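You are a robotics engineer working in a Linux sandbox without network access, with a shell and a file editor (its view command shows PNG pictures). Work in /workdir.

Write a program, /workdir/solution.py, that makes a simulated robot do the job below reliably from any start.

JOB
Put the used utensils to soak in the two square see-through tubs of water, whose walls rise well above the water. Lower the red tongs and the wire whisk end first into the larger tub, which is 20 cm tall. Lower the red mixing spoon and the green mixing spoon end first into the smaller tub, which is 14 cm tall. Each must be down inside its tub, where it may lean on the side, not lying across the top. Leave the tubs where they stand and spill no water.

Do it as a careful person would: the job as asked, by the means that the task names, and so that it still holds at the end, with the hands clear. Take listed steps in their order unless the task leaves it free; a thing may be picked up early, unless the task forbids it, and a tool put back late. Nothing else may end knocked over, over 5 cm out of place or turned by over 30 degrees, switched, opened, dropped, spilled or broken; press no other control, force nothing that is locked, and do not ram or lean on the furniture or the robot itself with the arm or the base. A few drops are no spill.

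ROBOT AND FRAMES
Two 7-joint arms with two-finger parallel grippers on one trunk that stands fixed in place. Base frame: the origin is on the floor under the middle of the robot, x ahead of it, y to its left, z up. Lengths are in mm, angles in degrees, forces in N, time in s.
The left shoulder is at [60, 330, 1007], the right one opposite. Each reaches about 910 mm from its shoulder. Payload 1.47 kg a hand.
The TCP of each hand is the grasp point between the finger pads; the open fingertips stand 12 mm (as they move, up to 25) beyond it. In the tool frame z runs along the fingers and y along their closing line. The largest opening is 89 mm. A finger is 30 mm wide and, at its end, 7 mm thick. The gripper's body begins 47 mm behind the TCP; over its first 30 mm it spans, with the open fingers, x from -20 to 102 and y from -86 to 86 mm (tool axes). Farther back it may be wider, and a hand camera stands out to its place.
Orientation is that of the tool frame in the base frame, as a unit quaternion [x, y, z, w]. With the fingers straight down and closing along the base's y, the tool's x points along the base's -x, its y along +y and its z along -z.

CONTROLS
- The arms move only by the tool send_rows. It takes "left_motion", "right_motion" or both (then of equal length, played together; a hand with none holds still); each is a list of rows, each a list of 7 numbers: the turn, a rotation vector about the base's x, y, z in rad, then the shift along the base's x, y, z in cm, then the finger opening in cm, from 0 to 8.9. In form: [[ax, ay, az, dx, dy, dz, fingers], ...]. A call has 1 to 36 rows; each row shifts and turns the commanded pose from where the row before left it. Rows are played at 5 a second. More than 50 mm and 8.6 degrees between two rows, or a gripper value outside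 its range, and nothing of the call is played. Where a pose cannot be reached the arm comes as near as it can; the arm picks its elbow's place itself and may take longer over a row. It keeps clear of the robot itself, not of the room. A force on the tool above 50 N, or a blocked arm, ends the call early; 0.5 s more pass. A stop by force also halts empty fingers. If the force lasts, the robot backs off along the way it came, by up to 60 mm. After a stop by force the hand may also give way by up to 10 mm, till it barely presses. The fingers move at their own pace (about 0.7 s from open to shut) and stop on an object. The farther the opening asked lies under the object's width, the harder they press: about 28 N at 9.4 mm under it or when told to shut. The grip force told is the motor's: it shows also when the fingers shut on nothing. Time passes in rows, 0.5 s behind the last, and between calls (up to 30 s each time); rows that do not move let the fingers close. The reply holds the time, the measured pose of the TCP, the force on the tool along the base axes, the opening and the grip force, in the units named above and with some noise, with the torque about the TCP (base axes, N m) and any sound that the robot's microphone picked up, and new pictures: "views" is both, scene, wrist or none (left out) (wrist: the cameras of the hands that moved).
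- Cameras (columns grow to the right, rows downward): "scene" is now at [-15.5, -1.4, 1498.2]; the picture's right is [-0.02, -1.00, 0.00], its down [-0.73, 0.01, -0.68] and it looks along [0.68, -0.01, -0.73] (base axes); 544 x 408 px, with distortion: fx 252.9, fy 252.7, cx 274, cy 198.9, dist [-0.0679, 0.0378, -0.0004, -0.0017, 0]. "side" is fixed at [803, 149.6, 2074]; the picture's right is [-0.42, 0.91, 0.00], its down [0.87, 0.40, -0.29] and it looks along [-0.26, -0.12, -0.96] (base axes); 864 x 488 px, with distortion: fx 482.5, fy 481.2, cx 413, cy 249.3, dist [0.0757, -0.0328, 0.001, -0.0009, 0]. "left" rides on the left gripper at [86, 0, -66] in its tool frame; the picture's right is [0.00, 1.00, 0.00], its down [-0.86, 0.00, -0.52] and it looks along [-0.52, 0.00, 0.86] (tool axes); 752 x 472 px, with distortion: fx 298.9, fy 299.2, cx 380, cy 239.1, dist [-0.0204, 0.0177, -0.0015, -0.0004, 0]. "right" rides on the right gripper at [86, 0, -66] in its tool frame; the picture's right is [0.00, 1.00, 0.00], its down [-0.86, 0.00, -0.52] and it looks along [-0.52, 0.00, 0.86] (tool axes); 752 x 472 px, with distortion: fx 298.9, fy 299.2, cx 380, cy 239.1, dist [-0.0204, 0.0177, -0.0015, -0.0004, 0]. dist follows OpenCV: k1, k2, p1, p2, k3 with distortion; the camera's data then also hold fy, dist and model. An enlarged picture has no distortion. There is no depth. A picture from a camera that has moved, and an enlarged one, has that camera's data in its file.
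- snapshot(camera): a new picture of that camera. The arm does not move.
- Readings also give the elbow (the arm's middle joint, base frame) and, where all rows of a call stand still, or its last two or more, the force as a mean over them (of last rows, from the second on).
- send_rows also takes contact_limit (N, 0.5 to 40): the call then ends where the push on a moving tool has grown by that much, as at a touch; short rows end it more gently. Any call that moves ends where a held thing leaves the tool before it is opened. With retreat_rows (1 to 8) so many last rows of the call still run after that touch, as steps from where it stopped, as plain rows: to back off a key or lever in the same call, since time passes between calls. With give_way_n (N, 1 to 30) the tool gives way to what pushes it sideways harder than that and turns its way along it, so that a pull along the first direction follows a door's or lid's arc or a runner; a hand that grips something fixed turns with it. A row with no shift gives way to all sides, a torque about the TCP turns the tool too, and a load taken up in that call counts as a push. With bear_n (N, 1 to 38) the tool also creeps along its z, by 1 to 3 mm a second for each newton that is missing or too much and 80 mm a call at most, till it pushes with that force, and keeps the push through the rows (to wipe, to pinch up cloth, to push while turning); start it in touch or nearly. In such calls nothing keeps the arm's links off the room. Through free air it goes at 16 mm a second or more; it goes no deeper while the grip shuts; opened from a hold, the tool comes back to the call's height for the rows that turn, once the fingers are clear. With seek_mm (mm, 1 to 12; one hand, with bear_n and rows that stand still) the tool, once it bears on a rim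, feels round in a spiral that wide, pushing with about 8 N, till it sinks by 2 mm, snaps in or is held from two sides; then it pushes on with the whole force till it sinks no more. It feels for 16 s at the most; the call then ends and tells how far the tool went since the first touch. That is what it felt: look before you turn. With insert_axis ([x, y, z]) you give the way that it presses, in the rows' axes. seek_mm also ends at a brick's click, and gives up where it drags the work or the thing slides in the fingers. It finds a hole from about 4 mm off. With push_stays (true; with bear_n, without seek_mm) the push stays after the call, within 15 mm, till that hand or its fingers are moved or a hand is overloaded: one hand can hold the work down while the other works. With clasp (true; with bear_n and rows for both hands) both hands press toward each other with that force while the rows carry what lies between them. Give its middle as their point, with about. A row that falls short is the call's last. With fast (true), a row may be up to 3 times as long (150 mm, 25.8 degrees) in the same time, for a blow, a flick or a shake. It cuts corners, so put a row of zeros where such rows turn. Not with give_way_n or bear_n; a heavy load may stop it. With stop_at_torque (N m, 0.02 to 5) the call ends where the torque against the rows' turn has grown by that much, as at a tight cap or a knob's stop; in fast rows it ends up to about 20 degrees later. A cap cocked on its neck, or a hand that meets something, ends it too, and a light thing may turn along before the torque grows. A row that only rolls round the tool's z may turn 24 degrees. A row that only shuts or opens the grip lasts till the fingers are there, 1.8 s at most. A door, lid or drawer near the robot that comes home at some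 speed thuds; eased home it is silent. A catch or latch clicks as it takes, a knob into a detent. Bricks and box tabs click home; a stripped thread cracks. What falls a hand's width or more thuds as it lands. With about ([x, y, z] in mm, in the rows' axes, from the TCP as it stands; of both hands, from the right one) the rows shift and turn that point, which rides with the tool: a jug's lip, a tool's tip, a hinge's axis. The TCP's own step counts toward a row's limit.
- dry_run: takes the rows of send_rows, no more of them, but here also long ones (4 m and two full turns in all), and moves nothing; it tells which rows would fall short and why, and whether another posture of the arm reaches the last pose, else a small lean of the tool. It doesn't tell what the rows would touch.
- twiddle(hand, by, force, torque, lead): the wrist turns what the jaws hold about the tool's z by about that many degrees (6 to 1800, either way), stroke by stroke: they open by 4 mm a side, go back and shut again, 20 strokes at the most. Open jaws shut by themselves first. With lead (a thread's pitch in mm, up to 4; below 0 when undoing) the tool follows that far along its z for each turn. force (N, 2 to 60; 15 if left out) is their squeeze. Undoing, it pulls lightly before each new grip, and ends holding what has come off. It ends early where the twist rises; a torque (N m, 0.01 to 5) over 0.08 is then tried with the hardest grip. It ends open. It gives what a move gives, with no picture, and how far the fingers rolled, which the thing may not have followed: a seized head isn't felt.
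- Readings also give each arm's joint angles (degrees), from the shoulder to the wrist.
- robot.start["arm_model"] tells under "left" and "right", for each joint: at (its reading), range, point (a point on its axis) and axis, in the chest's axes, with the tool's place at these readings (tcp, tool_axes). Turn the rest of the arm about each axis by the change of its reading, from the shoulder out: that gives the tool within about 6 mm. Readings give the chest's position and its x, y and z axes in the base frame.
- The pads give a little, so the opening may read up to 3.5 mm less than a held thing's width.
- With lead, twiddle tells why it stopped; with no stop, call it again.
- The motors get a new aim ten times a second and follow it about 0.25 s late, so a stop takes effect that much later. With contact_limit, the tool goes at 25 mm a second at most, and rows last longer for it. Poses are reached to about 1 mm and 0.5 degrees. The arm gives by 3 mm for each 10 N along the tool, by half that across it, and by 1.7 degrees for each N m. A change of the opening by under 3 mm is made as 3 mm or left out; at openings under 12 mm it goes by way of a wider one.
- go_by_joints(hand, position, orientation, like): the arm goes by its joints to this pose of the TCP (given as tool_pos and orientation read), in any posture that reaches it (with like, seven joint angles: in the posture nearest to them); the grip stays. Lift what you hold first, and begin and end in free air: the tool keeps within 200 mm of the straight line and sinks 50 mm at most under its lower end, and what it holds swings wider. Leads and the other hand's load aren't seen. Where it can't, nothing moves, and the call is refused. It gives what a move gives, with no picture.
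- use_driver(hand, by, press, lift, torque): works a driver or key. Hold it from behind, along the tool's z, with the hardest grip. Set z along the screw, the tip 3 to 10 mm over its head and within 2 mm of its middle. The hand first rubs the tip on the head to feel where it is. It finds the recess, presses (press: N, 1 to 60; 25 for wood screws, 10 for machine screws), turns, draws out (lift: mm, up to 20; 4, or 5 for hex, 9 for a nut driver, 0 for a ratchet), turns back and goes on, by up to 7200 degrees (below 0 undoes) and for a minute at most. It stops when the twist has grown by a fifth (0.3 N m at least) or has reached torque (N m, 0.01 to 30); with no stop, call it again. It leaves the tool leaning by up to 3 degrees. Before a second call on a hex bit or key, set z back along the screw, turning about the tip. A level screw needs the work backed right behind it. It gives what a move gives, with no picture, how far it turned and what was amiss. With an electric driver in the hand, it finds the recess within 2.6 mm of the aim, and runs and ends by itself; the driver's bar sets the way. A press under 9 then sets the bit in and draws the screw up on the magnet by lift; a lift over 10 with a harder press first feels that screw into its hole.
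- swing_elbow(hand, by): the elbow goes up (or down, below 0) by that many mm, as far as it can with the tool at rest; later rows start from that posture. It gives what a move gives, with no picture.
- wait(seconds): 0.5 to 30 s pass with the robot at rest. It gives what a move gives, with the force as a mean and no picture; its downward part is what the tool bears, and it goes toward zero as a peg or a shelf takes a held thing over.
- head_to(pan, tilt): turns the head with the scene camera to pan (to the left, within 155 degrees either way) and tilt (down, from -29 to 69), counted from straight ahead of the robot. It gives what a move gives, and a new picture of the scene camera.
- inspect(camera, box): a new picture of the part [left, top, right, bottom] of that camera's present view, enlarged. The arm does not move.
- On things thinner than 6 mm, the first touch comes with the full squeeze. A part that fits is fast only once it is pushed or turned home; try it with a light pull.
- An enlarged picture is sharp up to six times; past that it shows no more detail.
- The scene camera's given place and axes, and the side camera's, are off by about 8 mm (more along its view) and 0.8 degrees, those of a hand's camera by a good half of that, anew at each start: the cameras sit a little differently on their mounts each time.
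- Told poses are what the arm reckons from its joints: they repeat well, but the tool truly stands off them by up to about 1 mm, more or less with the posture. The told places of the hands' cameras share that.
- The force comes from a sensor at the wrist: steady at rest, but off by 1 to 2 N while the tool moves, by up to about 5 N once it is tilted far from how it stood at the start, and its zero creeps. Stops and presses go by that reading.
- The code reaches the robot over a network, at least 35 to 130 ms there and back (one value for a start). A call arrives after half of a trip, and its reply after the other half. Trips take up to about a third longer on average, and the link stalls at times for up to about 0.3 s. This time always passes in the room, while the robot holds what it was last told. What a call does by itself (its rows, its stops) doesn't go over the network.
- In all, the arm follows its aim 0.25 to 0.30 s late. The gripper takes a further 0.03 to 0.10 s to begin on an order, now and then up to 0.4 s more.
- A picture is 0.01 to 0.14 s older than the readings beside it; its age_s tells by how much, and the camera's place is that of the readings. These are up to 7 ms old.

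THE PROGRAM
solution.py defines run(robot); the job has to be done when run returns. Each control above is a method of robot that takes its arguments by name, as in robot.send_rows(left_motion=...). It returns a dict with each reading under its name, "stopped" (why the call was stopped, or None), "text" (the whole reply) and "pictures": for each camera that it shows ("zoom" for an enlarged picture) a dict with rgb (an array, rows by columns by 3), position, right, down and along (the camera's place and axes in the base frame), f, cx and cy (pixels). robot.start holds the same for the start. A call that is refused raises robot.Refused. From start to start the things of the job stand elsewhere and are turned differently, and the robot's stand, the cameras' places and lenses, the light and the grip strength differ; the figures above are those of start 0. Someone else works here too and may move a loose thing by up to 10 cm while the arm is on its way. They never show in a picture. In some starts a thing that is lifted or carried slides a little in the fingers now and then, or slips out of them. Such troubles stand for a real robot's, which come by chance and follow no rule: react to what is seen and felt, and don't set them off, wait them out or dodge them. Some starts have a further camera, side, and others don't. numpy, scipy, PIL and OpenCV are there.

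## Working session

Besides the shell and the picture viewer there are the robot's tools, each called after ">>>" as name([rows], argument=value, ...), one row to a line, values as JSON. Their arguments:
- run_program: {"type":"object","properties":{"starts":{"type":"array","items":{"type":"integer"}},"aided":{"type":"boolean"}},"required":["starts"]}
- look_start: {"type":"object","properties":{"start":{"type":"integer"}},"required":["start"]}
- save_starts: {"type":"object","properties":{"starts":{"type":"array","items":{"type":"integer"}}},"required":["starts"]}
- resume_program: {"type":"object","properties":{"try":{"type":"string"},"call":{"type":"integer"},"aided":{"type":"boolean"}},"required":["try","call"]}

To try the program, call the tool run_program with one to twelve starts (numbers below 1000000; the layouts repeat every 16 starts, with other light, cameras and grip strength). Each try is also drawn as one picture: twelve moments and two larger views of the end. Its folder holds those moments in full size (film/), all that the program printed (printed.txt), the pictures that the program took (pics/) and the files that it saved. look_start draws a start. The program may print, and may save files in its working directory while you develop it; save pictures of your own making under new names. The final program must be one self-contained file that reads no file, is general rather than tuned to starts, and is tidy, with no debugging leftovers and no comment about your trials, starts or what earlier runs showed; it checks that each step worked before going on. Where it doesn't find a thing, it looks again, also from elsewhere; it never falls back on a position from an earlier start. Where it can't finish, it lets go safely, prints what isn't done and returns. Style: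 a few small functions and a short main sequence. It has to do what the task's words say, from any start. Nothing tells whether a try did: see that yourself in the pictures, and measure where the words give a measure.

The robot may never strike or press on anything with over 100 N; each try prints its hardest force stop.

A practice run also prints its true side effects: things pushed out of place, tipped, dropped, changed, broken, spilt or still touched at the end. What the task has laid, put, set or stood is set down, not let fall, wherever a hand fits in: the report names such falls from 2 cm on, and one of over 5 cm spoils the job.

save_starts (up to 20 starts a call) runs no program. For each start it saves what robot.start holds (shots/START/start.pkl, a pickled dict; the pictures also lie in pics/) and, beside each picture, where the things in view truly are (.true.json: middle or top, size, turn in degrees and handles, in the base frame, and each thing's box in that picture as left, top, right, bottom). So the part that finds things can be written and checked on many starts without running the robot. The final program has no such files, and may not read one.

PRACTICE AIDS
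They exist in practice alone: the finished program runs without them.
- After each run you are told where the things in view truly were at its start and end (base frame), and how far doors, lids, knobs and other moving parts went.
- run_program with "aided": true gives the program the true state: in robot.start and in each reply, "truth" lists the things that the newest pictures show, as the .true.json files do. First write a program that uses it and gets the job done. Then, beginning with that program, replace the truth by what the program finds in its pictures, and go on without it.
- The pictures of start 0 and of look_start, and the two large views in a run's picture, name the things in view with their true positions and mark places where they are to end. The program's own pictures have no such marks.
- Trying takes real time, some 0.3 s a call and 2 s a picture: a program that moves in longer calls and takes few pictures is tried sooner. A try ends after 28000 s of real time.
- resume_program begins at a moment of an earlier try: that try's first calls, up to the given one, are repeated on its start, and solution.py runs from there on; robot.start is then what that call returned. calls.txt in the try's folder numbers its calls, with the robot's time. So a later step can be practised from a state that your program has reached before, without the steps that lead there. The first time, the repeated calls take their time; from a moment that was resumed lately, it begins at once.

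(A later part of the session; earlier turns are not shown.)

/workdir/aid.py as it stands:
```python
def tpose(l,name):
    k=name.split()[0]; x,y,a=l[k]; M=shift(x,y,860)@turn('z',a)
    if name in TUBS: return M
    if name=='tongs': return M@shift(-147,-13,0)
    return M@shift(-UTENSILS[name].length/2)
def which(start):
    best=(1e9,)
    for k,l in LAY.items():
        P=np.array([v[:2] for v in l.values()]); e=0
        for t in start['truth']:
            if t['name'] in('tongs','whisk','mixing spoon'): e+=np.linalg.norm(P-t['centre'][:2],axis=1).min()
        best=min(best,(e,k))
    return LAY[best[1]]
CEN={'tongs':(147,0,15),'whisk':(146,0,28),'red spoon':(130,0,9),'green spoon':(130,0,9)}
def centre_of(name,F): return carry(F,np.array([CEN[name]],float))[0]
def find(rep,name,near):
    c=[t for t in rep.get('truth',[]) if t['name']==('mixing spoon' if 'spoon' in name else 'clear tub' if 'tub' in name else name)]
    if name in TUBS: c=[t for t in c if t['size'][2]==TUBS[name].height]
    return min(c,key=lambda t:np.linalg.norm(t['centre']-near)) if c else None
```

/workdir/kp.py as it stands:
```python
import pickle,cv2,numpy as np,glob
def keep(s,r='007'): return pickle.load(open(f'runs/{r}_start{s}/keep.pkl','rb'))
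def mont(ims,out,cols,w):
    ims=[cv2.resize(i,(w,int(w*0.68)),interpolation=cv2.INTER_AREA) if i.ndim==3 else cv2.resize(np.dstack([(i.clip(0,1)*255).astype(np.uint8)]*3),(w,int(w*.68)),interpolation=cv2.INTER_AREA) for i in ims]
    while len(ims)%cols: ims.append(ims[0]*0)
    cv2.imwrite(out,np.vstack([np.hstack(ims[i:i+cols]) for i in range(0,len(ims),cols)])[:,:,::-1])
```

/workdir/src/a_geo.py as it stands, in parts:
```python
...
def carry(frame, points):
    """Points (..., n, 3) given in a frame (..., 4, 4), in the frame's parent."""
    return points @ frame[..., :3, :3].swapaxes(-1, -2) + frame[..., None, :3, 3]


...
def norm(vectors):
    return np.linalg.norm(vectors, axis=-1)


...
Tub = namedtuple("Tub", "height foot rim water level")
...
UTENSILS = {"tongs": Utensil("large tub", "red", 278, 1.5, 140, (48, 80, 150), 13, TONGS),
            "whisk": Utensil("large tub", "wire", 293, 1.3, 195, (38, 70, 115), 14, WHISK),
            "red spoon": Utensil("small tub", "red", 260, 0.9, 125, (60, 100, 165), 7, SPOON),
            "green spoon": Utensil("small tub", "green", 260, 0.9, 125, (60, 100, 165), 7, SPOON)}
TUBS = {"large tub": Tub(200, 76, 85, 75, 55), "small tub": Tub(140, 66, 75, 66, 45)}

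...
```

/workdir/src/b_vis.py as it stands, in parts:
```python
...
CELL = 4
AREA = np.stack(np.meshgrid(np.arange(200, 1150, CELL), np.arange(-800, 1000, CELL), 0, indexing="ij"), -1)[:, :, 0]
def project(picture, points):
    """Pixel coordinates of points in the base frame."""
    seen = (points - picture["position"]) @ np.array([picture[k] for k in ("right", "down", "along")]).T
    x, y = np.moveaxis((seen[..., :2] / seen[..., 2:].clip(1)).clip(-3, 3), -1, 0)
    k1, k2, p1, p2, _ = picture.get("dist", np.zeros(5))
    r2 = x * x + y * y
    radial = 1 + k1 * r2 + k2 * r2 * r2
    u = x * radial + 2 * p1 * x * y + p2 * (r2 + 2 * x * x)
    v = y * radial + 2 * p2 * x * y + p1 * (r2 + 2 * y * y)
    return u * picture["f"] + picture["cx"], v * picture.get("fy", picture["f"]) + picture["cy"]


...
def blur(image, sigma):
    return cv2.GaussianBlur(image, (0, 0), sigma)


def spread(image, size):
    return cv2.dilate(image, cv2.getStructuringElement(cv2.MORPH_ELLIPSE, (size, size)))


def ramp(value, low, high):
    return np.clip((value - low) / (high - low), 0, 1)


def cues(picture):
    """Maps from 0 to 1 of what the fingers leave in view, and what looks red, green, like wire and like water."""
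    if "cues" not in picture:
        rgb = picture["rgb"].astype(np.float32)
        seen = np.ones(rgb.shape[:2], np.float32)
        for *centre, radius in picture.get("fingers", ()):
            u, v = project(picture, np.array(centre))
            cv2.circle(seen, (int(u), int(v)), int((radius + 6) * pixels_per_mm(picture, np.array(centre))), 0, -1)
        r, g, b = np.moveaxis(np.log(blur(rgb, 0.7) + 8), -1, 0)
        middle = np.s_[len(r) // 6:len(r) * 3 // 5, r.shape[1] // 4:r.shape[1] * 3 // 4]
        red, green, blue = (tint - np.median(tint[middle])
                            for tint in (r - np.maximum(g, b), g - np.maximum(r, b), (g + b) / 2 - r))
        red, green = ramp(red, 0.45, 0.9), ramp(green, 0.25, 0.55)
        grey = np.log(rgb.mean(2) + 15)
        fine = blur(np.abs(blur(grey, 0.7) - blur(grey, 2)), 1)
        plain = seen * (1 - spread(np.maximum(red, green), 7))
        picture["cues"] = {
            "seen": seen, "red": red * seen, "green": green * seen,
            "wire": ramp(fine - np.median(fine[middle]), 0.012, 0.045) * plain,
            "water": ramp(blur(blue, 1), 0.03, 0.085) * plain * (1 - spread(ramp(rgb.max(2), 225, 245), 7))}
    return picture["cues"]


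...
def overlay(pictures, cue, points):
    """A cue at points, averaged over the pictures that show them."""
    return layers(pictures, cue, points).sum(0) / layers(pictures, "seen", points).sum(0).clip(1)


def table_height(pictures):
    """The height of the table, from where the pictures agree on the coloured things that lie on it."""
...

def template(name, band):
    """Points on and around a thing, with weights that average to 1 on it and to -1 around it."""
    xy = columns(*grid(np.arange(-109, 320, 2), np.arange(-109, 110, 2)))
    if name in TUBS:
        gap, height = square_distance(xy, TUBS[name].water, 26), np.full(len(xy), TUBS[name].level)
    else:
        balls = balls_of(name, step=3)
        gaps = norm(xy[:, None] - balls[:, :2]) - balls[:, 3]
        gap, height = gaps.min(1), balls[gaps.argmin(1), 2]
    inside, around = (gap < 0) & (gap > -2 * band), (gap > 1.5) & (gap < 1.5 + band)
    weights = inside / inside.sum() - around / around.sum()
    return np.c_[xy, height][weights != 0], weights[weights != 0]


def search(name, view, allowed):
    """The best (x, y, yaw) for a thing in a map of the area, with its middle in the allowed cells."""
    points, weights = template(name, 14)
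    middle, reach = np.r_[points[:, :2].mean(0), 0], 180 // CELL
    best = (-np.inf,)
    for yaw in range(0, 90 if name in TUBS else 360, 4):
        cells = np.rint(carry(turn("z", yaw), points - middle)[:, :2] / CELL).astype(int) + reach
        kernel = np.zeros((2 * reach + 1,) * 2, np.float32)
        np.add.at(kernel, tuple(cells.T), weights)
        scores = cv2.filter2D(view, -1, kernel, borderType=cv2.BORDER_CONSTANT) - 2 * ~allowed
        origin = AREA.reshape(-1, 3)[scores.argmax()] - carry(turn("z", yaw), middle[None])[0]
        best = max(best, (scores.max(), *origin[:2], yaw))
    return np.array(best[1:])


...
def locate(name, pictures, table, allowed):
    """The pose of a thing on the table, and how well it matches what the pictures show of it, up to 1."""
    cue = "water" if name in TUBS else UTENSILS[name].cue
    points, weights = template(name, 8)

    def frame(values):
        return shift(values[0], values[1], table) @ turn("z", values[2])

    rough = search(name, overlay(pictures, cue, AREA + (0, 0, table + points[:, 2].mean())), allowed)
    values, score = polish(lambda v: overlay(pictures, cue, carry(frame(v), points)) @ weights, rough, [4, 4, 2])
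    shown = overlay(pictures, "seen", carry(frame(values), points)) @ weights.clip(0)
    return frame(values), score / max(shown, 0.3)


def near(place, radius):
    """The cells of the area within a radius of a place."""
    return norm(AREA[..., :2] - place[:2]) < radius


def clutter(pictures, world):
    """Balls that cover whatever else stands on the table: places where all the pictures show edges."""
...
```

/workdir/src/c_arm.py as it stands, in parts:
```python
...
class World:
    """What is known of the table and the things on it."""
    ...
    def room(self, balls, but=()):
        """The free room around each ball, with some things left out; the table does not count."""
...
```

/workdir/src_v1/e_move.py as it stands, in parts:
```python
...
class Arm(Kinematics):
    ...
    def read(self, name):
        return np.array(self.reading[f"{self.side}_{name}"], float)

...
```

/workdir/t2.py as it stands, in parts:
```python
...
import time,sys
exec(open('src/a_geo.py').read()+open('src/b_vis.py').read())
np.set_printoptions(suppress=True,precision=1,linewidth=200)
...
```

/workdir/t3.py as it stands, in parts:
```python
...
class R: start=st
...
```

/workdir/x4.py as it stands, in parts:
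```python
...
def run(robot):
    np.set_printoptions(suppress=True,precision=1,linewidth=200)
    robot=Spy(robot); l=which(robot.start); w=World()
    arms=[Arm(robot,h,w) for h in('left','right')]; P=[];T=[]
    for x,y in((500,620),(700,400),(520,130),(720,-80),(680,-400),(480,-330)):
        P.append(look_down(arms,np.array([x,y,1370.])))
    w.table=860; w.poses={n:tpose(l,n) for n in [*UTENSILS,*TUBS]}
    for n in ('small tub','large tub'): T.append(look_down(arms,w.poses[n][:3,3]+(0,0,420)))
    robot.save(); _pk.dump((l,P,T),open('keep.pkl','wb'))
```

>>> run_program(starts=[60,61,62,63,64,67,77,76], aided=true)

```text
start 60: the program ran to its end; ended at 30 s after 24 calls; force stops 0; side effects: none; picture: runs/010_start60/film.png
truly, at the start (base frame, mm): tongs middle [645.0, 275.0, 875.0], turned 0.0 degrees; whisk middle [645.0, 400.0, 888.0], turned -156.0 degrees; mixing spoon middle [589.0, -253.0, 869.0], turned -171.0 degrees; mixing spoon middle [690.0, -386.0, 869.0], turned 24.0 degrees
truly, at the end (base frame, mm): tongs middle [645.0, 275.0, 875.0], turned 0.0 degrees; whisk middle [645.0, 400.0, 888.0], turned -156.0 degrees; mixing spoon middle [589.0, -253.0, 869.0], turned -171.0 degrees; mixing spoon middle [690.0, -386.0, 869.0], turned 24.0 degrees; clear tub middle [761.0, 107.0, 960.0], turned -9.0 degrees; clear tub middle [848.0, -124.0, 930.0], turned 22.0 degrees; steel bowl middle [1066.0, 197.0, 900.0], turned -92.0 degrees

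start 61: the program ran to its end; ended at 35 s after 23 calls; force stops 0; side effects: none; picture: runs/010_start61/film.png
truly, at the start (base frame, mm): tongs middle [587.0, 309.0, 875.0], turned -172.0 degrees; whisk middle [550.0, 645.0, 888.0], turned -98.0 degrees; mixing spoon middle [532.0, -80.0, 869.0], turned 85.0 degrees; mixing spoon middle [762.0, -303.0, 869.0], turned 177.0 degrees
truly, at the end (base frame, mm): tongs middle [587.0, 309.0, 875.0], turned -172.0 degrees; whisk middle [550.0, 645.0, 888.0], turned -98.0 degrees; mixing spoon middle [532.0, -80.0, 869.0], turned 85.0 degrees; mixing spoon middle [762.0, -303.0, 869.0], turned 177.0 degrees; clear tub middle [704.0, 151.0, 960.0], turned -88.0 degrees; clear tub middle [668.0, -40.0, 930.0], turned -85.0 degrees

start 62: the program ran to its end; ended at 30 s after 23 calls; force stops 0; side effects: none; picture: runs/010_start62/film.png
truly, at the start (base frame, mm): tongs middle [535.0, 355.0, 875.0], turned 5.0 degrees; whisk middle [554.0, 607.0, 888.0], turned -68.0 degrees; mixing spoon middle [560.0, -190.0, 869.0], turned 0.0 degrees; mixing spoon middle [674.0, -262.0, 869.0], turned 177.0 degrees; clear tub middle [601.0, -33.0, 930.0], turned 90.0 degrees
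truly, at the end (base frame, mm): tongs middle [535.0, 355.0, 875.0], turned 5.0 degrees; whisk middle [554.0, 607.0, 888.0], turned -68.0 degrees; mixing spoon middle [560.0, -190.0, 869.0], turned 0.0 degrees; mixing spoon middle [674.0, -262.0, 869.0], turned 177.0 degrees; clear tub middle [607.0, 177.0, 960.0], turned 150.0 degrees; clear tub middle [601.0, -33.0, 930.0], turned 90.0 degrees

start 63: the program ran to its end; ended at 33 s after 24 calls; force stops 0; side effects: none; picture: runs/010_start63/film.png
truly, at the start (base frame, mm): tongs middle [624.0, 263.0, 875.0], turned 12.0 degrees; whisk middle [549.0, 592.0, 888.0], turned 150.0 degrees; mixing spoon middle [624.0, -244.0, 869.0], turned 0.0 degrees; mixing spoon middle [639.0, -388.0, 869.0], turned 28.0 degrees; clear tub middle [630.0, 100.0, 960.0], turned -90.0 degrees
truly, at the end (base frame, mm): tongs middle [624.0, 263.0, 875.0], turned 12.0 degrees; whisk middle [549.0, 592.0, 888.0], turned 150.0 degrees; mixing spoon middle [624.0, -244.0, 869.0], turned 0.0 degrees; mixing spoon middle [639.0, -388.0, 869.0], turned 28.0 degrees; clear tub middle [630.0, 100.0, 960.0], turned -90.0 degrees; clear tub middle [804.0, -89.0, 930.0], turned 76.0 degrees

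start 64: the program ran to its end; ended at 35 s after 23 calls; force stops 0; side effects: none; picture: runs/010_start64/film.png
truly, at the start (base frame, mm): tongs middle [579.0, 345.0, 875.0], turned -99.0 degrees; whisk middle [818.0, 303.0, 888.0], turned -97.0 degrees; mixing spoon middle [614.0, -317.0, 869.0], turned 6.0 degrees; mixing spoon middle [506.0, -435.0, 868.0], turned 12.0 degrees; clear tub middle [516.0, 52.0, 960.0], turned -9.0 degrees
truly, at the end (base frame, mm): tongs middle [579.0, 345.0, 875.0], turned -99.0 degrees; whisk middle [818.0, 303.0, 888.0], turned -97.0 degrees; mixing spoon middle [614.0, -317.0, 869.0], turned 6.0 degrees; mixing spoon middle [506.0, -435.0, 868.0], turned 12.0 degrees; clear tub middle [516.0, 52.0, 960.0], turned -9.0 degrees

start 67: the program ran to its end; ended at 38 s after 25 calls; force stops 0; side effects: none; picture: runs/010_start67/film.png
truly, at the start (base frame, mm): tongs middle [811.0, 196.0, 875.0], turned 1.0 degrees; whisk middle [666.0, 436.0, 888.0], turned -74.0 degrees; mixing spoon middle [610.0, -290.0, 869.0], turned 0.0 degrees; mixing spoon middle [635.0, -425.0, 869.0], turned -150.0 degrees; clear tub middle [538.0, 62.0, 960.0], turned 79.0 degrees
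truly, at the end (base frame, mm): tongs middle [811.0, 196.0, 875.0], turned 1.0 degrees; whisk middle [666.0, 436.0, 888.0], turned -74.0 degrees; mixing spoon middle [610.0, -290.0, 869.0], turned 0.0 degrees; mixing spoon middle [635.0, -425.0, 869.0], turned -150.0 degrees; clear tub middle [538.0, 62.0, 960.0], turned 79.0 degrees

start 77: the program ran to its end; ended at 35 s after 23 calls; force stops 0; side effects: none; picture: runs/010_start77/film.png
truly, at the start (base frame, mm): tongs middle [587.0, 309.0, 875.0], turned -172.0 degrees; whisk middle [550.0, 645.0, 888.0], turned -98.0 degrees; mixing spoon middle [532.0, -80.0, 869.0], turned 85.0 degrees; mixing spoon middle [762.0, -303.0, 869.0], turned 177.0 degrees
truly, at the end (base frame, mm): tongs middle [587.0, 309.0, 875.0], turned -172.0 degrees; whisk middle [550.0, 645.0, 888.0], turned -98.0 degrees; mixing spoon middle [532.0, -80.0, 869.0], turned 85.0 degrees; mixing spoon middle [762.0, -303.0, 869.0], turned 177.0 degrees; clear tub middle [704.0, 151.0, 960.0], turned -88.0 degrees; clear tub middle [668.0, -40.0, 930.0], turned -85.0 degrees

start 76: the program ran to its end; ended at 34 s after 24 calls; force stops 0; side effects: none; picture: runs/010_start76/film.png
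truly, at the start (base frame, mm): tongs middle [645.0, 274.0, 875.0], turned 0.0 degrees; whisk middle [645.0, 400.0, 888.0], turned -156.0 degrees; mixing spoon middle [589.0, -253.0, 869.0], turned -171.0 degrees; mixing spoon middle [690.0, -386.0, 869.0], turned 24.0 degrees
truly, at the end (base frame, mm): tongs middle [645.0, 274.0, 875.0], turned 0.0 degrees; whisk middle [645.0, 400.0, 888.0], turned -156.0 degrees; mixing spoon middle [589.0, -253.0, 869.0], turned -171.0 degrees; mixing spoon middle [690.0, -386.0, 869.0], turned 24.0 degrees; clear tub middle [761.0, 107.0, 960.0], turned -9.0 degrees; clear tub middle [848.0, -124.0, 930.0], turned 22.0 degrees; steel bowl middle [1066.0, 197.0, 900.0], turned -92.0 degrees
```

```bash
cd /workdir && cat > t7.py <<'E'
from t3 import *
from kp import mont
def err(name,F,l):
    D=np.linalg.inv(tpose(l,name))@F; a=np.degrees(np.arctan2(D[1,0],D[0,0]))
    if name in TUBS: a=(a+45)%90-45; return np.r_[F[:2,3]-tpose(l,name)[:2,3],a]
    return np.r_[D[:2,3],a]
def load(s): return pickle.load(open(glob.glob(f'runs/0[01][90]_start{s}/keep.pkl')[0],'rb'))
if __name__=='__main__':
  ims=[]
  for s in map(int,sys.argv[2:]):
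    l,P,T=load(s); t0=time.time(); w=World(); w.table=table_height(P); out=f'{s} h{w.table}'
    free=np.ones(AREA.shape[:2],bool); S=[]
    for k in range(2):
        F,sc=locate('small tub',P,w.table,free); free&=~near(F[:3,3],130); S.append((F,sc))
    out+=' tubs '+' '.join('%.2f/%.0f'%(sc,min(norm((F-tpose(l,n))[:2,3]) for n in TUBS)) for F,sc in S)
    for n,p in zip(('small tub','large tub'),T):
        c=tpose(l,n)[:3,3]; R={m:locate(m,[p],w.table,near(c,60)) for m in TUBS}; w.poses[n]=R[n][0]
        out+=' | %.2f (%.2f) %3.0f %3.0f %2.0f'%(R[n][1],min(v[1] for m,v in R.items() if m!=n),*err(n,R[n][0],l))
    for n in UTENSILS:
        F,sc=locate(n,P,w.table,free); w.poses[n]=F; out+=' | %s %.2f %3.0f %3.0f %2.0f'%(n[:2],sc,*err(n,F,l))
    C=clutter(P,w); print(out,len(C),'%.0fs'%(time.time()-t0),flush=True)
    im=np.dstack([overlay(P,'red',AREA+(0,0,872))+overlay(P,'green',AREA+(0,0,872)),overlay(P,'wire',AREA+(0,0,885))*.7,overlay(P,'water',AREA+(0,0,910))]).clip(0,1)
    for b in C: i,j=int((b[0]-200)/CELL),int((b[1]+800)/CELL); im[i,j]=1
    ims.append((im[::-1,::-1]*255).astype(np.uint8))
  cv2.imwrite(sys.argv[1],np.vstack([np.hstack(ims[i:i+2]) for i in range(0,len(ims),2)])[:,:,::-1])
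E
(python3 t7.py my/a.png 48 49 50 51 52 53 54 55 56 57 > my/p0.txt 2>&1 &) ; python3 t7.py my/b.png 58 59 60 61 62 63 64 67 76 77 > my/p1.txt 2>&1; sleep 8; cat my/p0.txt my/p1.txt; python3 -c "
import cv2,numpy as np
cv2.imwrite('my/a.png',np.hstack([cv2.imread('my/a.png'),cv2.imread('my/b.png')]))"
```

```text
48 h848 tubs 0.35/12 0.34/22 | 0.36 (0.55)   8   6 -0 | 0.40 (0.24)   5  -8  0 | to 0.32  -3   1  1 | wh 0.36 -603 -58 57 | re 0.80   2  -5  1 | gr 0.83   1  -4  0 8870 8s
49 h853 tubs 0.30/13 0.25/40 | 0.45 (0.58)   4   6  1 | 0.36 (0.25)   6  -3  0 | to 0.48  -0  -6 -0 | wh 0.50 -11   5 -1 | re 0.60   5   3 -1 | gr 0.83   5   1 -0 7315 8s
50 h865 tubs 0.34/10 0.23/34 | 0.51 (0.47)   3  -4  1 | 0.48 (0.24)   1  -1  0 | to 0.49  -2  -0  0 | wh 0.47  -4   1 -2 | re 0.67  -5  -0  0 | gr 0.73   3   3 -0 6820 8s
51 h866 tubs 0.42/12 0.34/11 | 0.65 (0.38)   5  -1 -0 | 0.56 (0.27)  -8   1 -0 | to 0.23   2 -12  1 | wh 0.32 -155 -29 165 | re 0.60   0  -3 -1 | gr 0.73   2   5 -1 4830 8s
52 h863 tubs 0.36/4 0.25/27 | 0.53 (0.47)   2   0  0 | 0.39 (0.19)   4   1  1 | to 0.35   4   3 -0 | wh 0.39   6  10 -2 | re 0.80  -3   1  0 | gr 0.79   3  -2  1 6655 9s
53 h853 tubs 0.29/3 0.21/30 | 0.39 (0.46)   3  -0 -0 | 0.49 (0.28)   7  -3 -0 | to 0.20 151 524 -4 | wh 0.48  -5   5  0 | re 0.69   3  -3 -1 | gr 0.77  -3  -1 -1 6720 8s
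54 h846 tubs 0.35/31 0.30/30 | 0.43 (0.70)  17  -2 -2 | 0.42 (0.34)   1  -2 -0 | to 0.42  -2  -1 -0 | wh 0.40 840 -18 -128 | re 0.65   7  -2 -1 | gr 0.79  -6   9 -1 9700 9s
55 h866 tubs 0.38/1 0.36/15 | 0.37 (0.49)   4  -0 -0 | 0.15 (0.08)   5   0  0 | to 0.38   2 -10  1 | wh 0.38 736 100 -164 | re 0.67   4   2 -0 | gr 0.80   5  -2  0 6715 9s
56 h874 tubs 0.33/3 0.18/26 | 0.65 (0.28)  -2   4  0 | 0.43 (0.22)   4  -6  1 | to 0.39   8  -6  0 | wh 0.43  -5   9 -1 | re 0.53  -1   1 -0 | gr 0.71  -0  -1 -1 4870 8s
57 h859 tubs 0.32/7 0.27/25 | 0.49 (0.43)   5  -1  1 | 0.44 (0.25)   2  -2  1 | to 0.38   6  -0  0 | wh 0.38 -21   2  0 | re 0.73  -0  -1 -1 | gr 0.86   2  -3 -0 7585 8s
58 h853 tubs 0.35/17 0.30/17 | 0.56 (0.47)   1   5  0 | 0.32 (0.16)   4   0  1 | to 0.38   2   4  0 | wh 0.40 600 310 -77 | re 0.66  -0  -4  0 | gr 0.83   2   2  1 8360 8s
59 h863 tubs 0.36/25 0.31/10 | 0.61 (0.41)   0   2 -0 | 0.32 (0.16)   1  -0  1 | to 0.44   5  -1  0 | wh 0.55   3  -3  1 | re 0.72   4  -0  0 | gr 0.79  -4  -3 -0 8135 8s
60 h858 tubs 0.40/8 0.27/24 | 0.47 (0.46)   3  -2  0 | 0.49 (0.32)   3   6  0 | to 0.39  -0   2  0 | wh 0.43  -5  -2 -2 | re 0.72   0  -0  1 | gr 0.80  -1  -4  1 5470 8s
61 h859 tubs 0.33/2 0.25/17 | 0.48 (0.33)  -1  -4 -1 | 0.44 (0.24)  -2   4 -0 | to 0.39   6  -5  0 | wh 0.51   1  -5  0 | re 0.72   3   1  1 | gr 0.83   4   3 -1 5645 8s
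62 h845 tubs 0.25/6 0.24/757 | 0.26 (0.53)   3  11  1 | 0.34 (0.25)   2   2  0 | to 0.20 262 -543 169 | wh 0.49 -12   2 -1 | re 0.60   5  -2 -0 | gr 0.67  -6   6 -1 7160 9s
63 h858 tubs 0.41/5 0.22/26 | 0.43 (0.45)  -1  -0  0 | 0.54 (0.32)   2   8  0 | to 0.41  -1   7  0 | wh 0.44 271 -35 168 | re 0.54  -1   4 -0 | gr 0.84   2   5 -0 6875 8s
64 h857 tubs 0.36/15 0.37/26 | 0.30 (0.50)  10   7 -1 | 0.35 (0.22)  -1  -9  0 | to 0.38   1   4  0 | wh 0.36 288 -15 174 | re 0.73   1  -4  0 | gr 0.80  -1  -3 -0 7860 9s
67 h858 tubs 0.37/21 0.31/15 | 0.34 (0.50)   3   6 -0 | 0.62 (0.28)   1   4 -0 | to 0.40  -1   6 -0 | wh 0.45 -114 701 -62 | re 0.64   5   4 -1 | gr 0.85  -4   3 -0 6510 8s
76 h867 tubs 0.42/4 0.33/24 | 0.58 (0.37)   1  -1 -0 | 0.46 (0.27)  -1   3  0 | to 0.45   0   1  0 | wh 0.50 -557  -0 10 | re 0.72   2  -2  0 | gr 0.80  -2   1  0 5575 8s
77 h868 tubs 0.33/1 0.24/24 | 0.56 (0.33)  -1   1 -1 | 0.58 (0.27)  -4  -1 -0 | to 0.41   5  -0  1 | wh 0.56   5  -2  0 | re 0.69   3  -3  1 | gr 0.81  -0  -4  0 5145 8s
```

View /workdir/my/a.png

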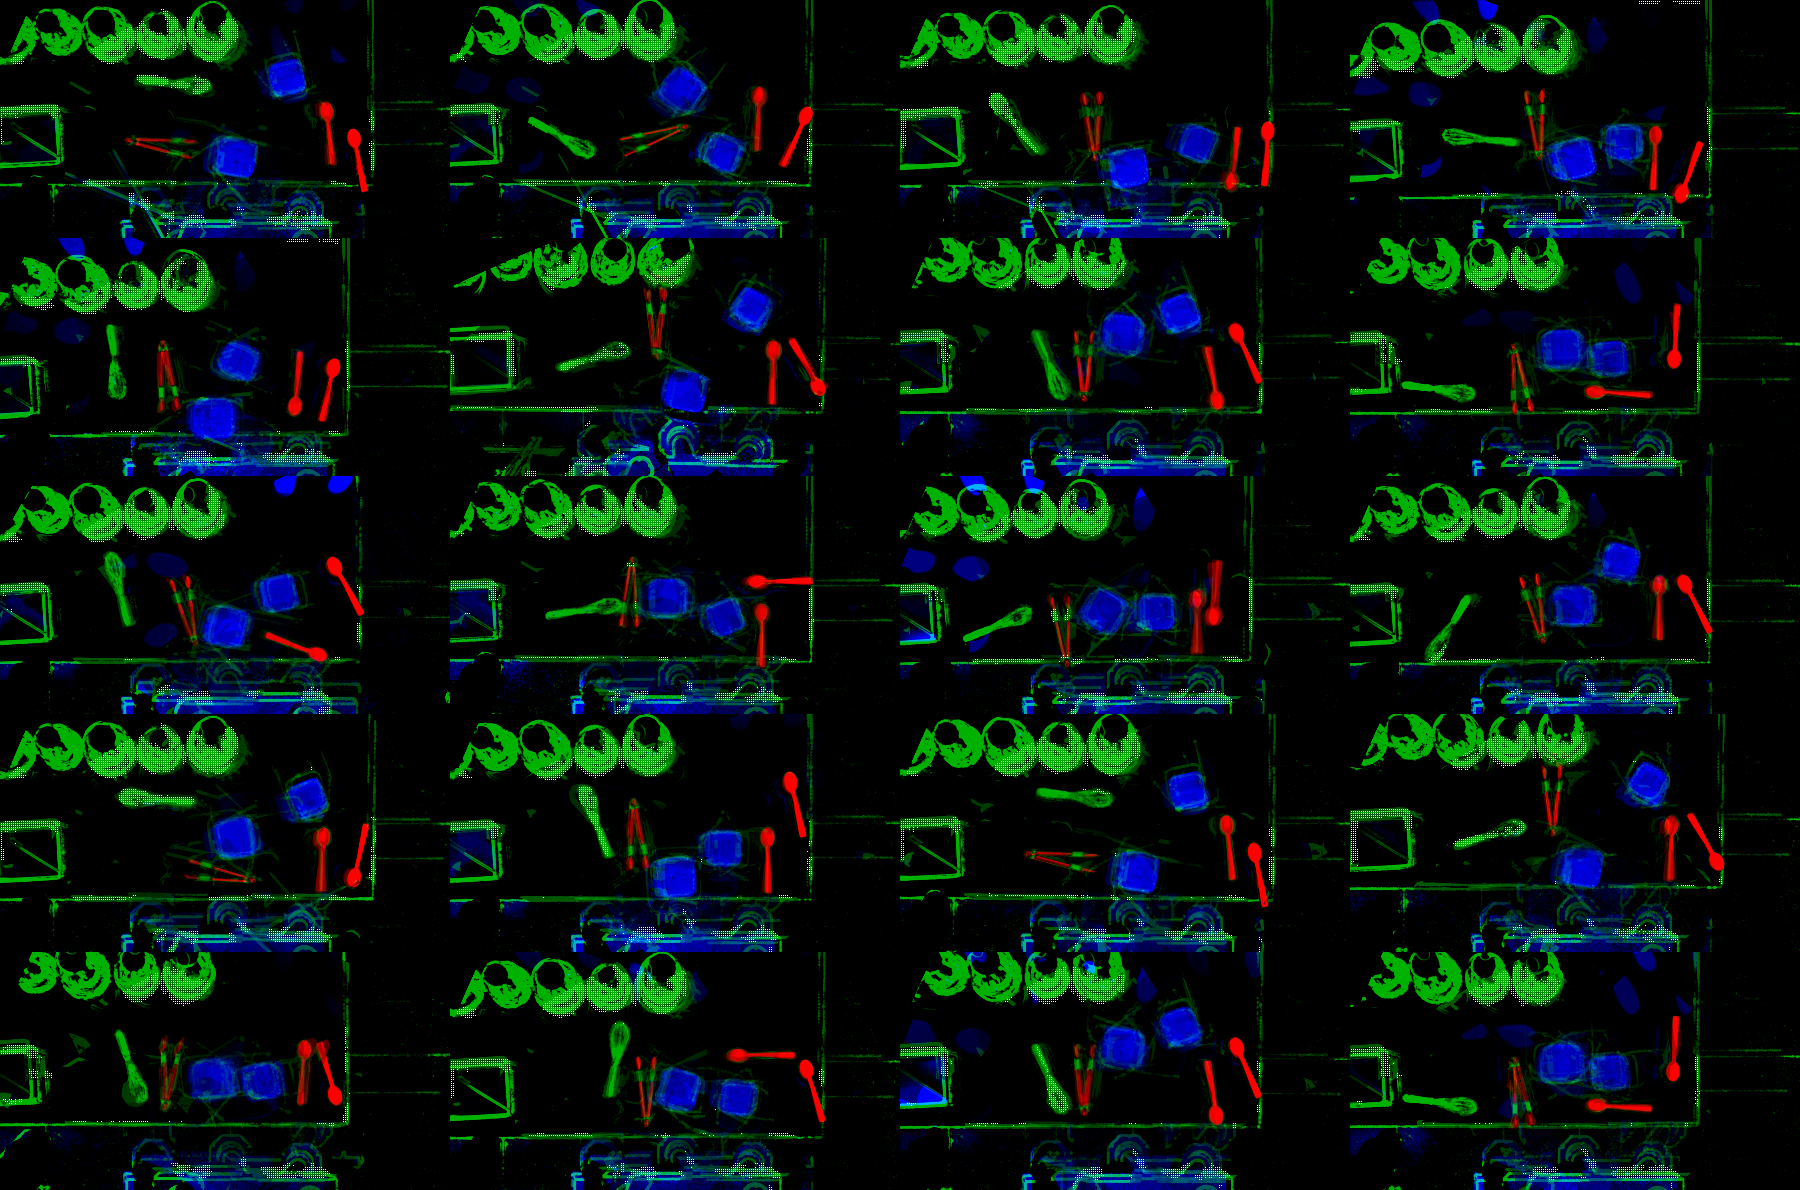

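```bash
cd /workdir && cat > t8.py <<'E'
from t7 import *
ims=[]
for s in (48,54,55,64,62,67):
    l,P,T=load(s)
    for n,p in zip(('small tub','large tub'),T):
        c=tpose(l,n); x,y=np.meshgrid(np.arange(140,-140,-1.),np.arange(140,-140,-1.),indexing='ij')
        pts=carry(c,np.dstack([x,y,0*x+TUBS[n].level])); u,v=[a.astype(np.float32) for a in project(p,pts)]
        im=cv2.remap(p['rgb'],u,v,1); wt=np.dstack([cv2.remap(cues(p)['wire'],u,v,1)*.5,0*u,cv2.remap(cues(p)['water'],u,v,1)])*255
        ov=np.dstack([overlay(P,'wire',carry(c,np.dstack([x,y,0*x+TUBS[n].height]))),overlay(P,'water',pts),overlay(P,'water',pts)])*255
        h=TUBS[n].water; wt=wt.astype(np.uint8).copy(); cv2.rectangle(wt,(140-h,140-h),(140+h,140+h),(0,255,0),1)
        ov=ov.astype(np.uint8).copy(); cv2.rectangle(ov,(140-h,140-h),(140+h,140+h),(0,255,0),1)
        cv2.putText(wt,'%d %s'%(s,np.round(p['position']-c[:3,3]).astype(int)),(2,14),0,.5,(255,255,255),1)
        ims+=[im,wt,ov]
cv2.imwrite('my/a.png',np.vstack([np.hstack(ims[i:i+6]) for i in range(0,len(ims),6)])[:,:,::-1])
E
python3 t8.py
```

```text
(no output)
```

View /workdir/my/a.png

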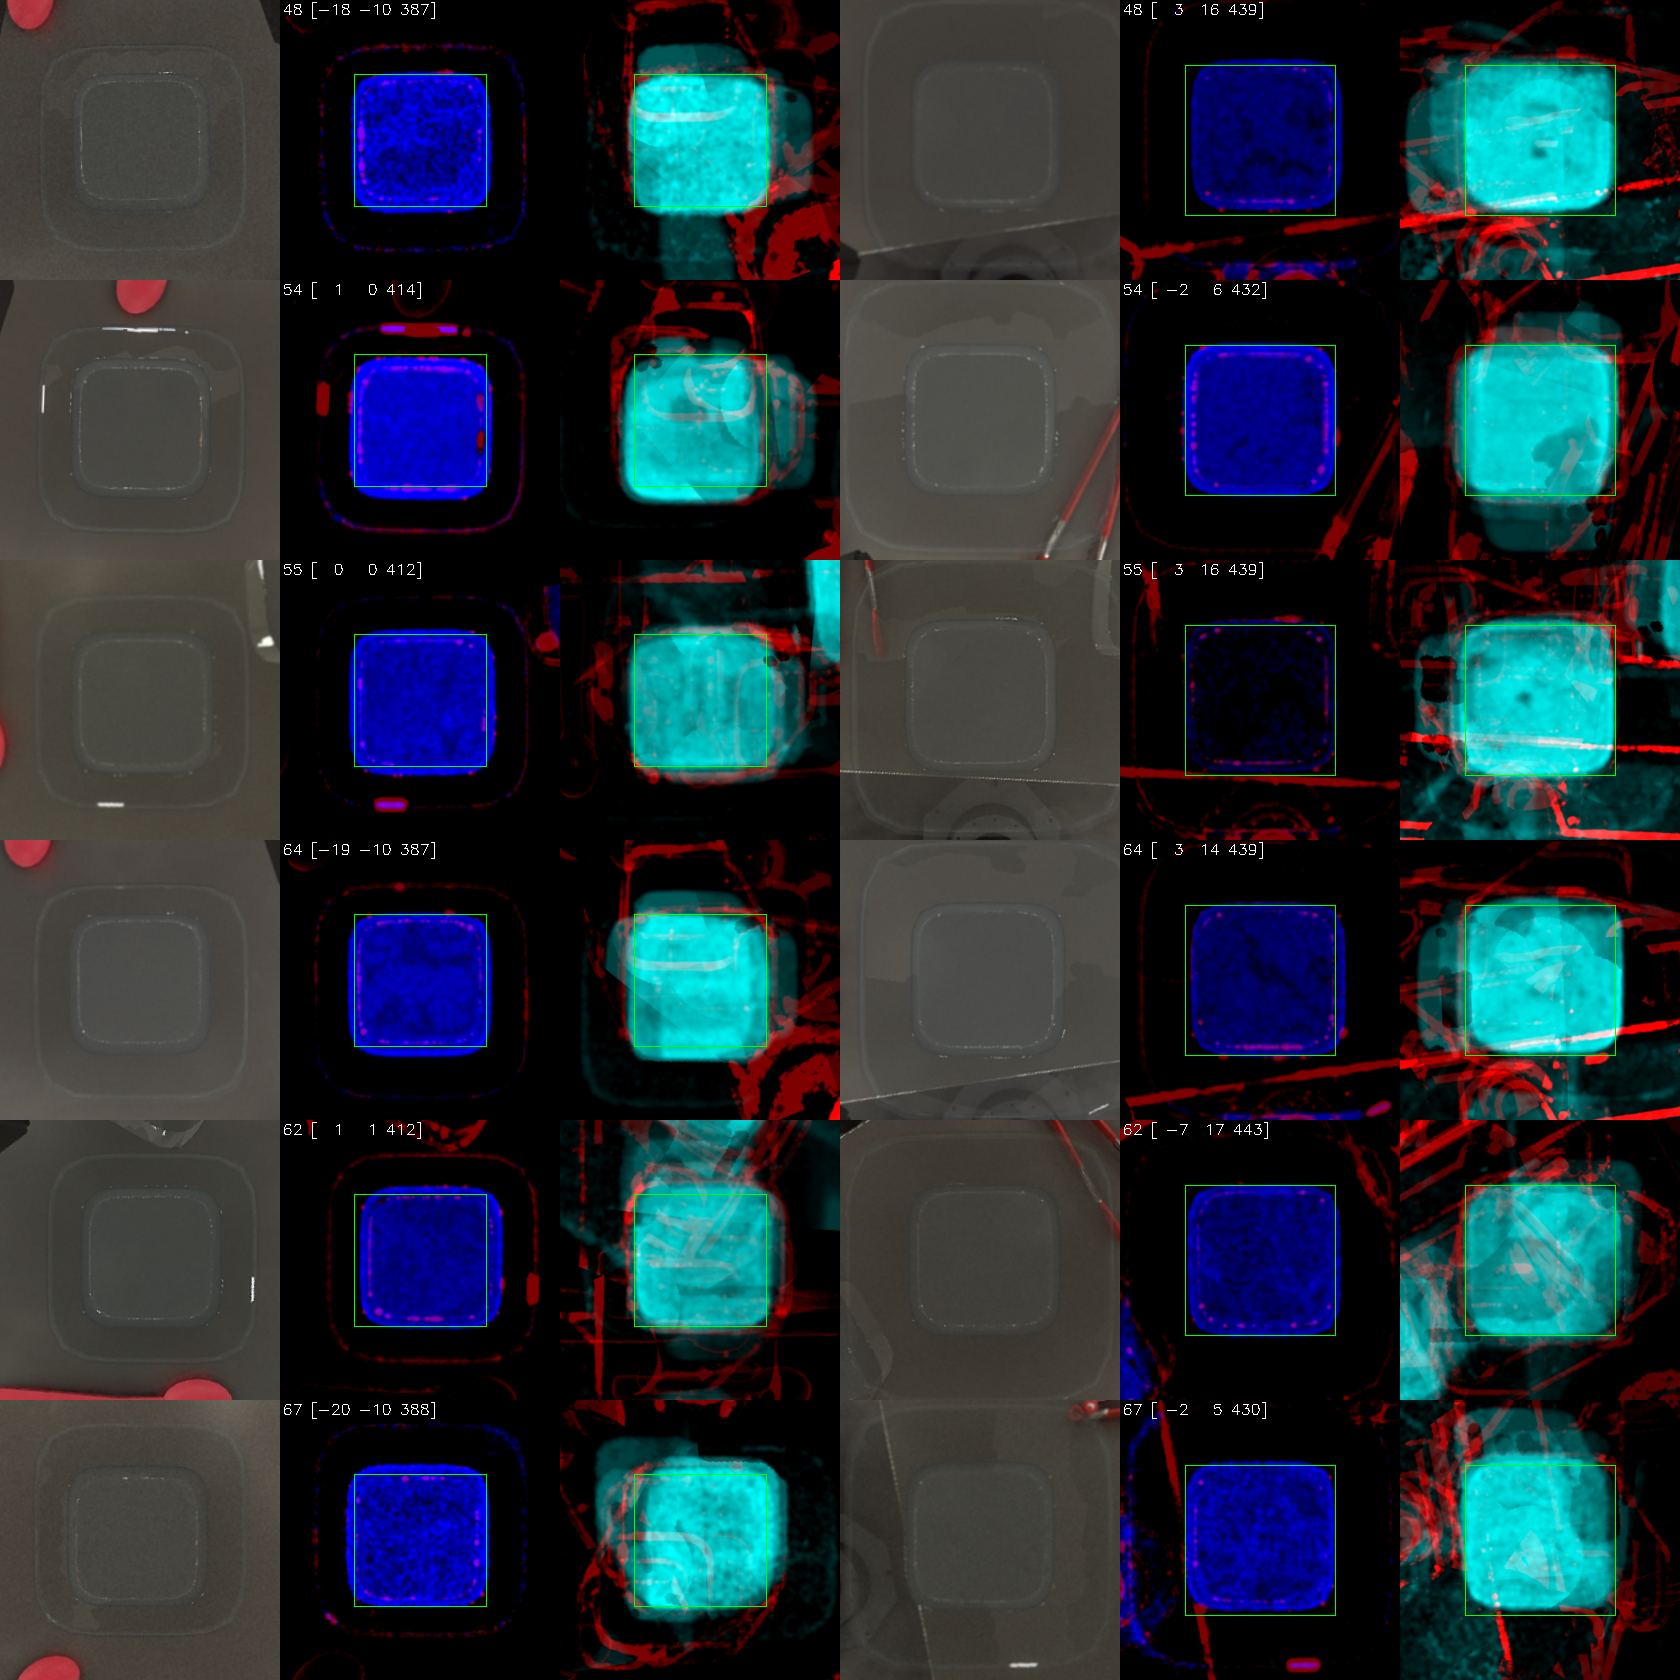

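```bash
cd /workdir && python3 - <<'E'
a=open('src/a_geo.py').read()
a=a.replace('Tub(140, 66, 75, 66, 45)','Tub(140, 66, 75, 70, 45)')
open('src/a_geo.py','w').write(a)
b=open('src/b_vis.py').read()
b=b.replace('''            "water": ramp(blur(blue, 1), 0.03, 0.085) * plain * (1 - spread(ramp(rgb.max(2), 225, 245), 7))}''','''            "water": (blur(blue, 1) / 0.07).clip(-1, 1) * plain * (1 - spread(ramp(rgb.max(2), 225, 245), 7))}''')
b=b.replace('''def template(name, band):''','''def template(name, margin, band):''')
b=b.replace("(gap > 1.5) & (gap < 1.5 + band)","(gap > margin) & (gap < margin + band)").replace("np.arange(-109, 320, 2), np.arange(-109, 110, 2)","np.arange(-119, 340, 2), np.arange(-119, 120, 2)")
b=b.replace("template(name, 14)","template(name, *((8, 26) if name in TUBS or name == \"whisk\" else (3, 14)))").replace("template(name, 8)","template(name, 1, 7)").replace("180 // CELL","208 // CELL")
open('src/b_vis.py','w').write(b)
t=open('t7.py').read()
t=t.replace("w.table=table_height(P);","w.table=860;").replace("    for n in UTENSILS:\n","    for n in ('green spoon','red spoon','tongs','whisk'):\n        free=w.room(np.dstack([AREA+(0,0,w.table+15),0*AREA[...,0]]),[n])>15\n")
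open('t7.py','w').write(t)
E
(python3 t7.py my/a.png 48 49 50 51 52 53 54 55 56 57 > my/p0.txt 2>&1 &) ; python3 t7.py my/b.png 58 59 60 61 62 63 64 67 76 77 > my/p1.txt 2>&1; sleep 8; cat my/p0.txt my/p1.txt
```

```text
48 h860 tubs 0.53/3 0.27/8 | 0.74 (0.36)   2   1  1 | 0.77 (0.39)   5  -7  0 | gr 0.74   2  -2 -0 | re 0.62  -0  -4  0 | to 0.32   0   0  1 | wh 0.34   4  11 -2 7675 5s
49 h860 tubs 0.41/7 0.23/31 | 0.71 (0.38)   2   4 -0 | 0.72 (0.38)   5  -3 -0 | gr 0.75   4   2 -1 | re 0.46   3   1 -1 | to 0.45   1  -7 -0 | wh 0.46  -6  -2  2 6555 5s
50 h860 tubs 0.36/6 0.23/27 | 0.71 (0.52)   3  -3  1 | 0.43 (0.39)   4  -1 -0 | gr 0.68   3   3 -1 | re 0.56  -4  -1  0 | to 0.36  -3  -0  0 | wh 0.40  -6   3 -2 7240 5s
51 h860 tubs 0.35/14 0.27/9 | 0.76 (0.46)   5  -1 -0 | 0.64 (0.35)  -7   1 -0 | gr 0.58   2   7 -1 | re 0.55   1  -2 -1 | to 0.19  -0 -12 -1 | wh 0.34 -180 -19 167 5065 5s
52 h860 tubs 0.42/2 0.28/28 | 0.74 (0.50)   2  -0  0 | 0.76 (0.42)   4   1  0 | gr 0.68   3  -2  0 | re 0.74  -3   1  0 | to 0.32   4   2  0 | wh 0.39   9  -3  1 6740 4s
53 h860 tubs 0.53/5 0.34/19 | 0.89 (0.47)   4  -2 -0 | 0.71 (0.40)   6  -2 -0 | gr 0.66  -1   2 -1 | re 0.51   3  -4 -0 | to 0.28  -5  -4  0 | wh 0.46  -5   3  1 6250 4s
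54 h860 tubs 0.46/15 0.31/11 | 0.71 (0.44)   7   3 -1 | 0.75 (0.41)   1  -0 -0 | gr 0.75  -8   6 -1 | re 0.49   7  -2 -1 | to 0.35   6  -2  0 | wh 0.36  10  -3 -1 7975 5s
55 h860 tubs 0.42/3 0.26/17 | 0.61 (0.29)   2   2  0 | 0.66 (0.40)   5  -0  1 | gr 0.66   8  -3 -0 | re 0.63   3   2 -0 | to 0.35   1  -9  1 | wh 0.34  10  10 -1 6335 4s
56 h860 tubs 0.31/34 0.25/22 | 0.81 (0.48)  -2   4  0 | 0.39 (0.38)   9   1  1 | gr 0.65  -1  -4 -0 | re 0.47  -0   4 -0 | to 0.25   5  -7 -0 | wh 0.37 -14  -3  3 5790 4s
57 h860 tubs 0.37/4 0.28/21 | 0.76 (0.28)   4  -2  0 | 0.75 (0.46)   3  -1 -0 | gr 0.78   2  -3 -0 | re 0.68  -0  -1 -1 | to 0.35   6  -0  0 | wh 0.34 -21  -5  2 7505 5s
58 h860 tubs 0.43/7 0.29/14 | 0.79 (0.45)   0   4  1 | 0.84 (0.39)   4   1  0 | gr 0.73   2   4  0 | re 0.64  -1  -3 -0 | to 0.16 101 -577 162 | wh 0.26   8 -10  3 7490 5s
59 h860 tubs 0.44/9 0.22/18 | 0.80 (0.50)   0   2 -0 | 0.66 (0.40)   1  -0  1 | gr 0.70  -4  -3  0 | re 0.68   4  -0  0 | to 0.38   5  -2  0 | wh 0.48   4  -8  2 8350 4s
60 h860 tubs 0.44/4 0.29/19 | 0.76 (0.25)   2  -2  0 | 0.56 (0.43)   3   6 -1 | gr 0.71  -1  -4  1 | re 0.60   0  -0  1 | to 0.32   0   2  0 | wh 0.40  -5   5 -3 5370 5s
61 h860 tubs 0.45/1 0.23/19 | 0.87 (0.48)  -1  -4 -0 | 0.62 (0.37)  -2   4 -0 | gr 0.75   4   3 -0 | re 0.65   3   1  1 | to 0.36   6  -5  0 | wh 0.45   3 -11  2 5545 5s
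62 h860 tubs 0.45/4 0.42/753 | 0.82 (0.55)  11   3 -0 | 0.72 (0.37)   2   3  1 | gr 0.35  -8   7  0 | re 0.36   7   4  1 | to 0.37   1   0  1 | wh 0.51  -7  -0 -0 6015 4s
63 h860 tubs 0.46/1 0.26/19 | 0.79 (0.46)  -3  -1 -1 | 0.61 (0.38)   2   9  0 | gr 0.75   1   5 -0 | re 0.49  -1   3 -0 | to 0.37  -0   7  0 | wh 0.39   1 -10  1 6645 4s
64 h860 tubs 0.47/9 0.26/5 | 0.75 (0.53)   4   0  0 | 0.61 (0.41)  -0  -8  0 | gr 0.72  -1  -3 -0 | re 0.68   0  -4  0 | to 0.38   1   4  0 | wh 0.25   6  -2  1 7565 4s
67 h860 tubs 0.35/16 0.25/14 | 0.75 (0.49)  -0   5 -0 | 0.79 (0.34)   1   4 -0 | gr 0.76  -4   3 -0 | re 0.57   5   4 -1 | to 0.33   1   6 -0 | wh 0.35   2   2 -1 5950 5s
76 h860 tubs 0.36/4 0.30/25 | 0.73 (0.49)   0  -1 -0 | 0.40 (0.39)   5   8 -1 | gr 0.69  -2   1 -0 | re 0.68   2  -0  0 | to 0.31  -1   1  0 | wh 0.35   3  -4 -1 5375 5s
77 h860 tubs 0.38/5 0.23/28 | 0.91 (0.61)  -1   1 -0 | 0.68 (0.38)  -4  -1 -0 | gr 0.64  -2  -4  0 | re 0.66   1  -1  1 | to 0.28   4   2 -0 | wh 0.44  10   5 -1 5795 4s
```

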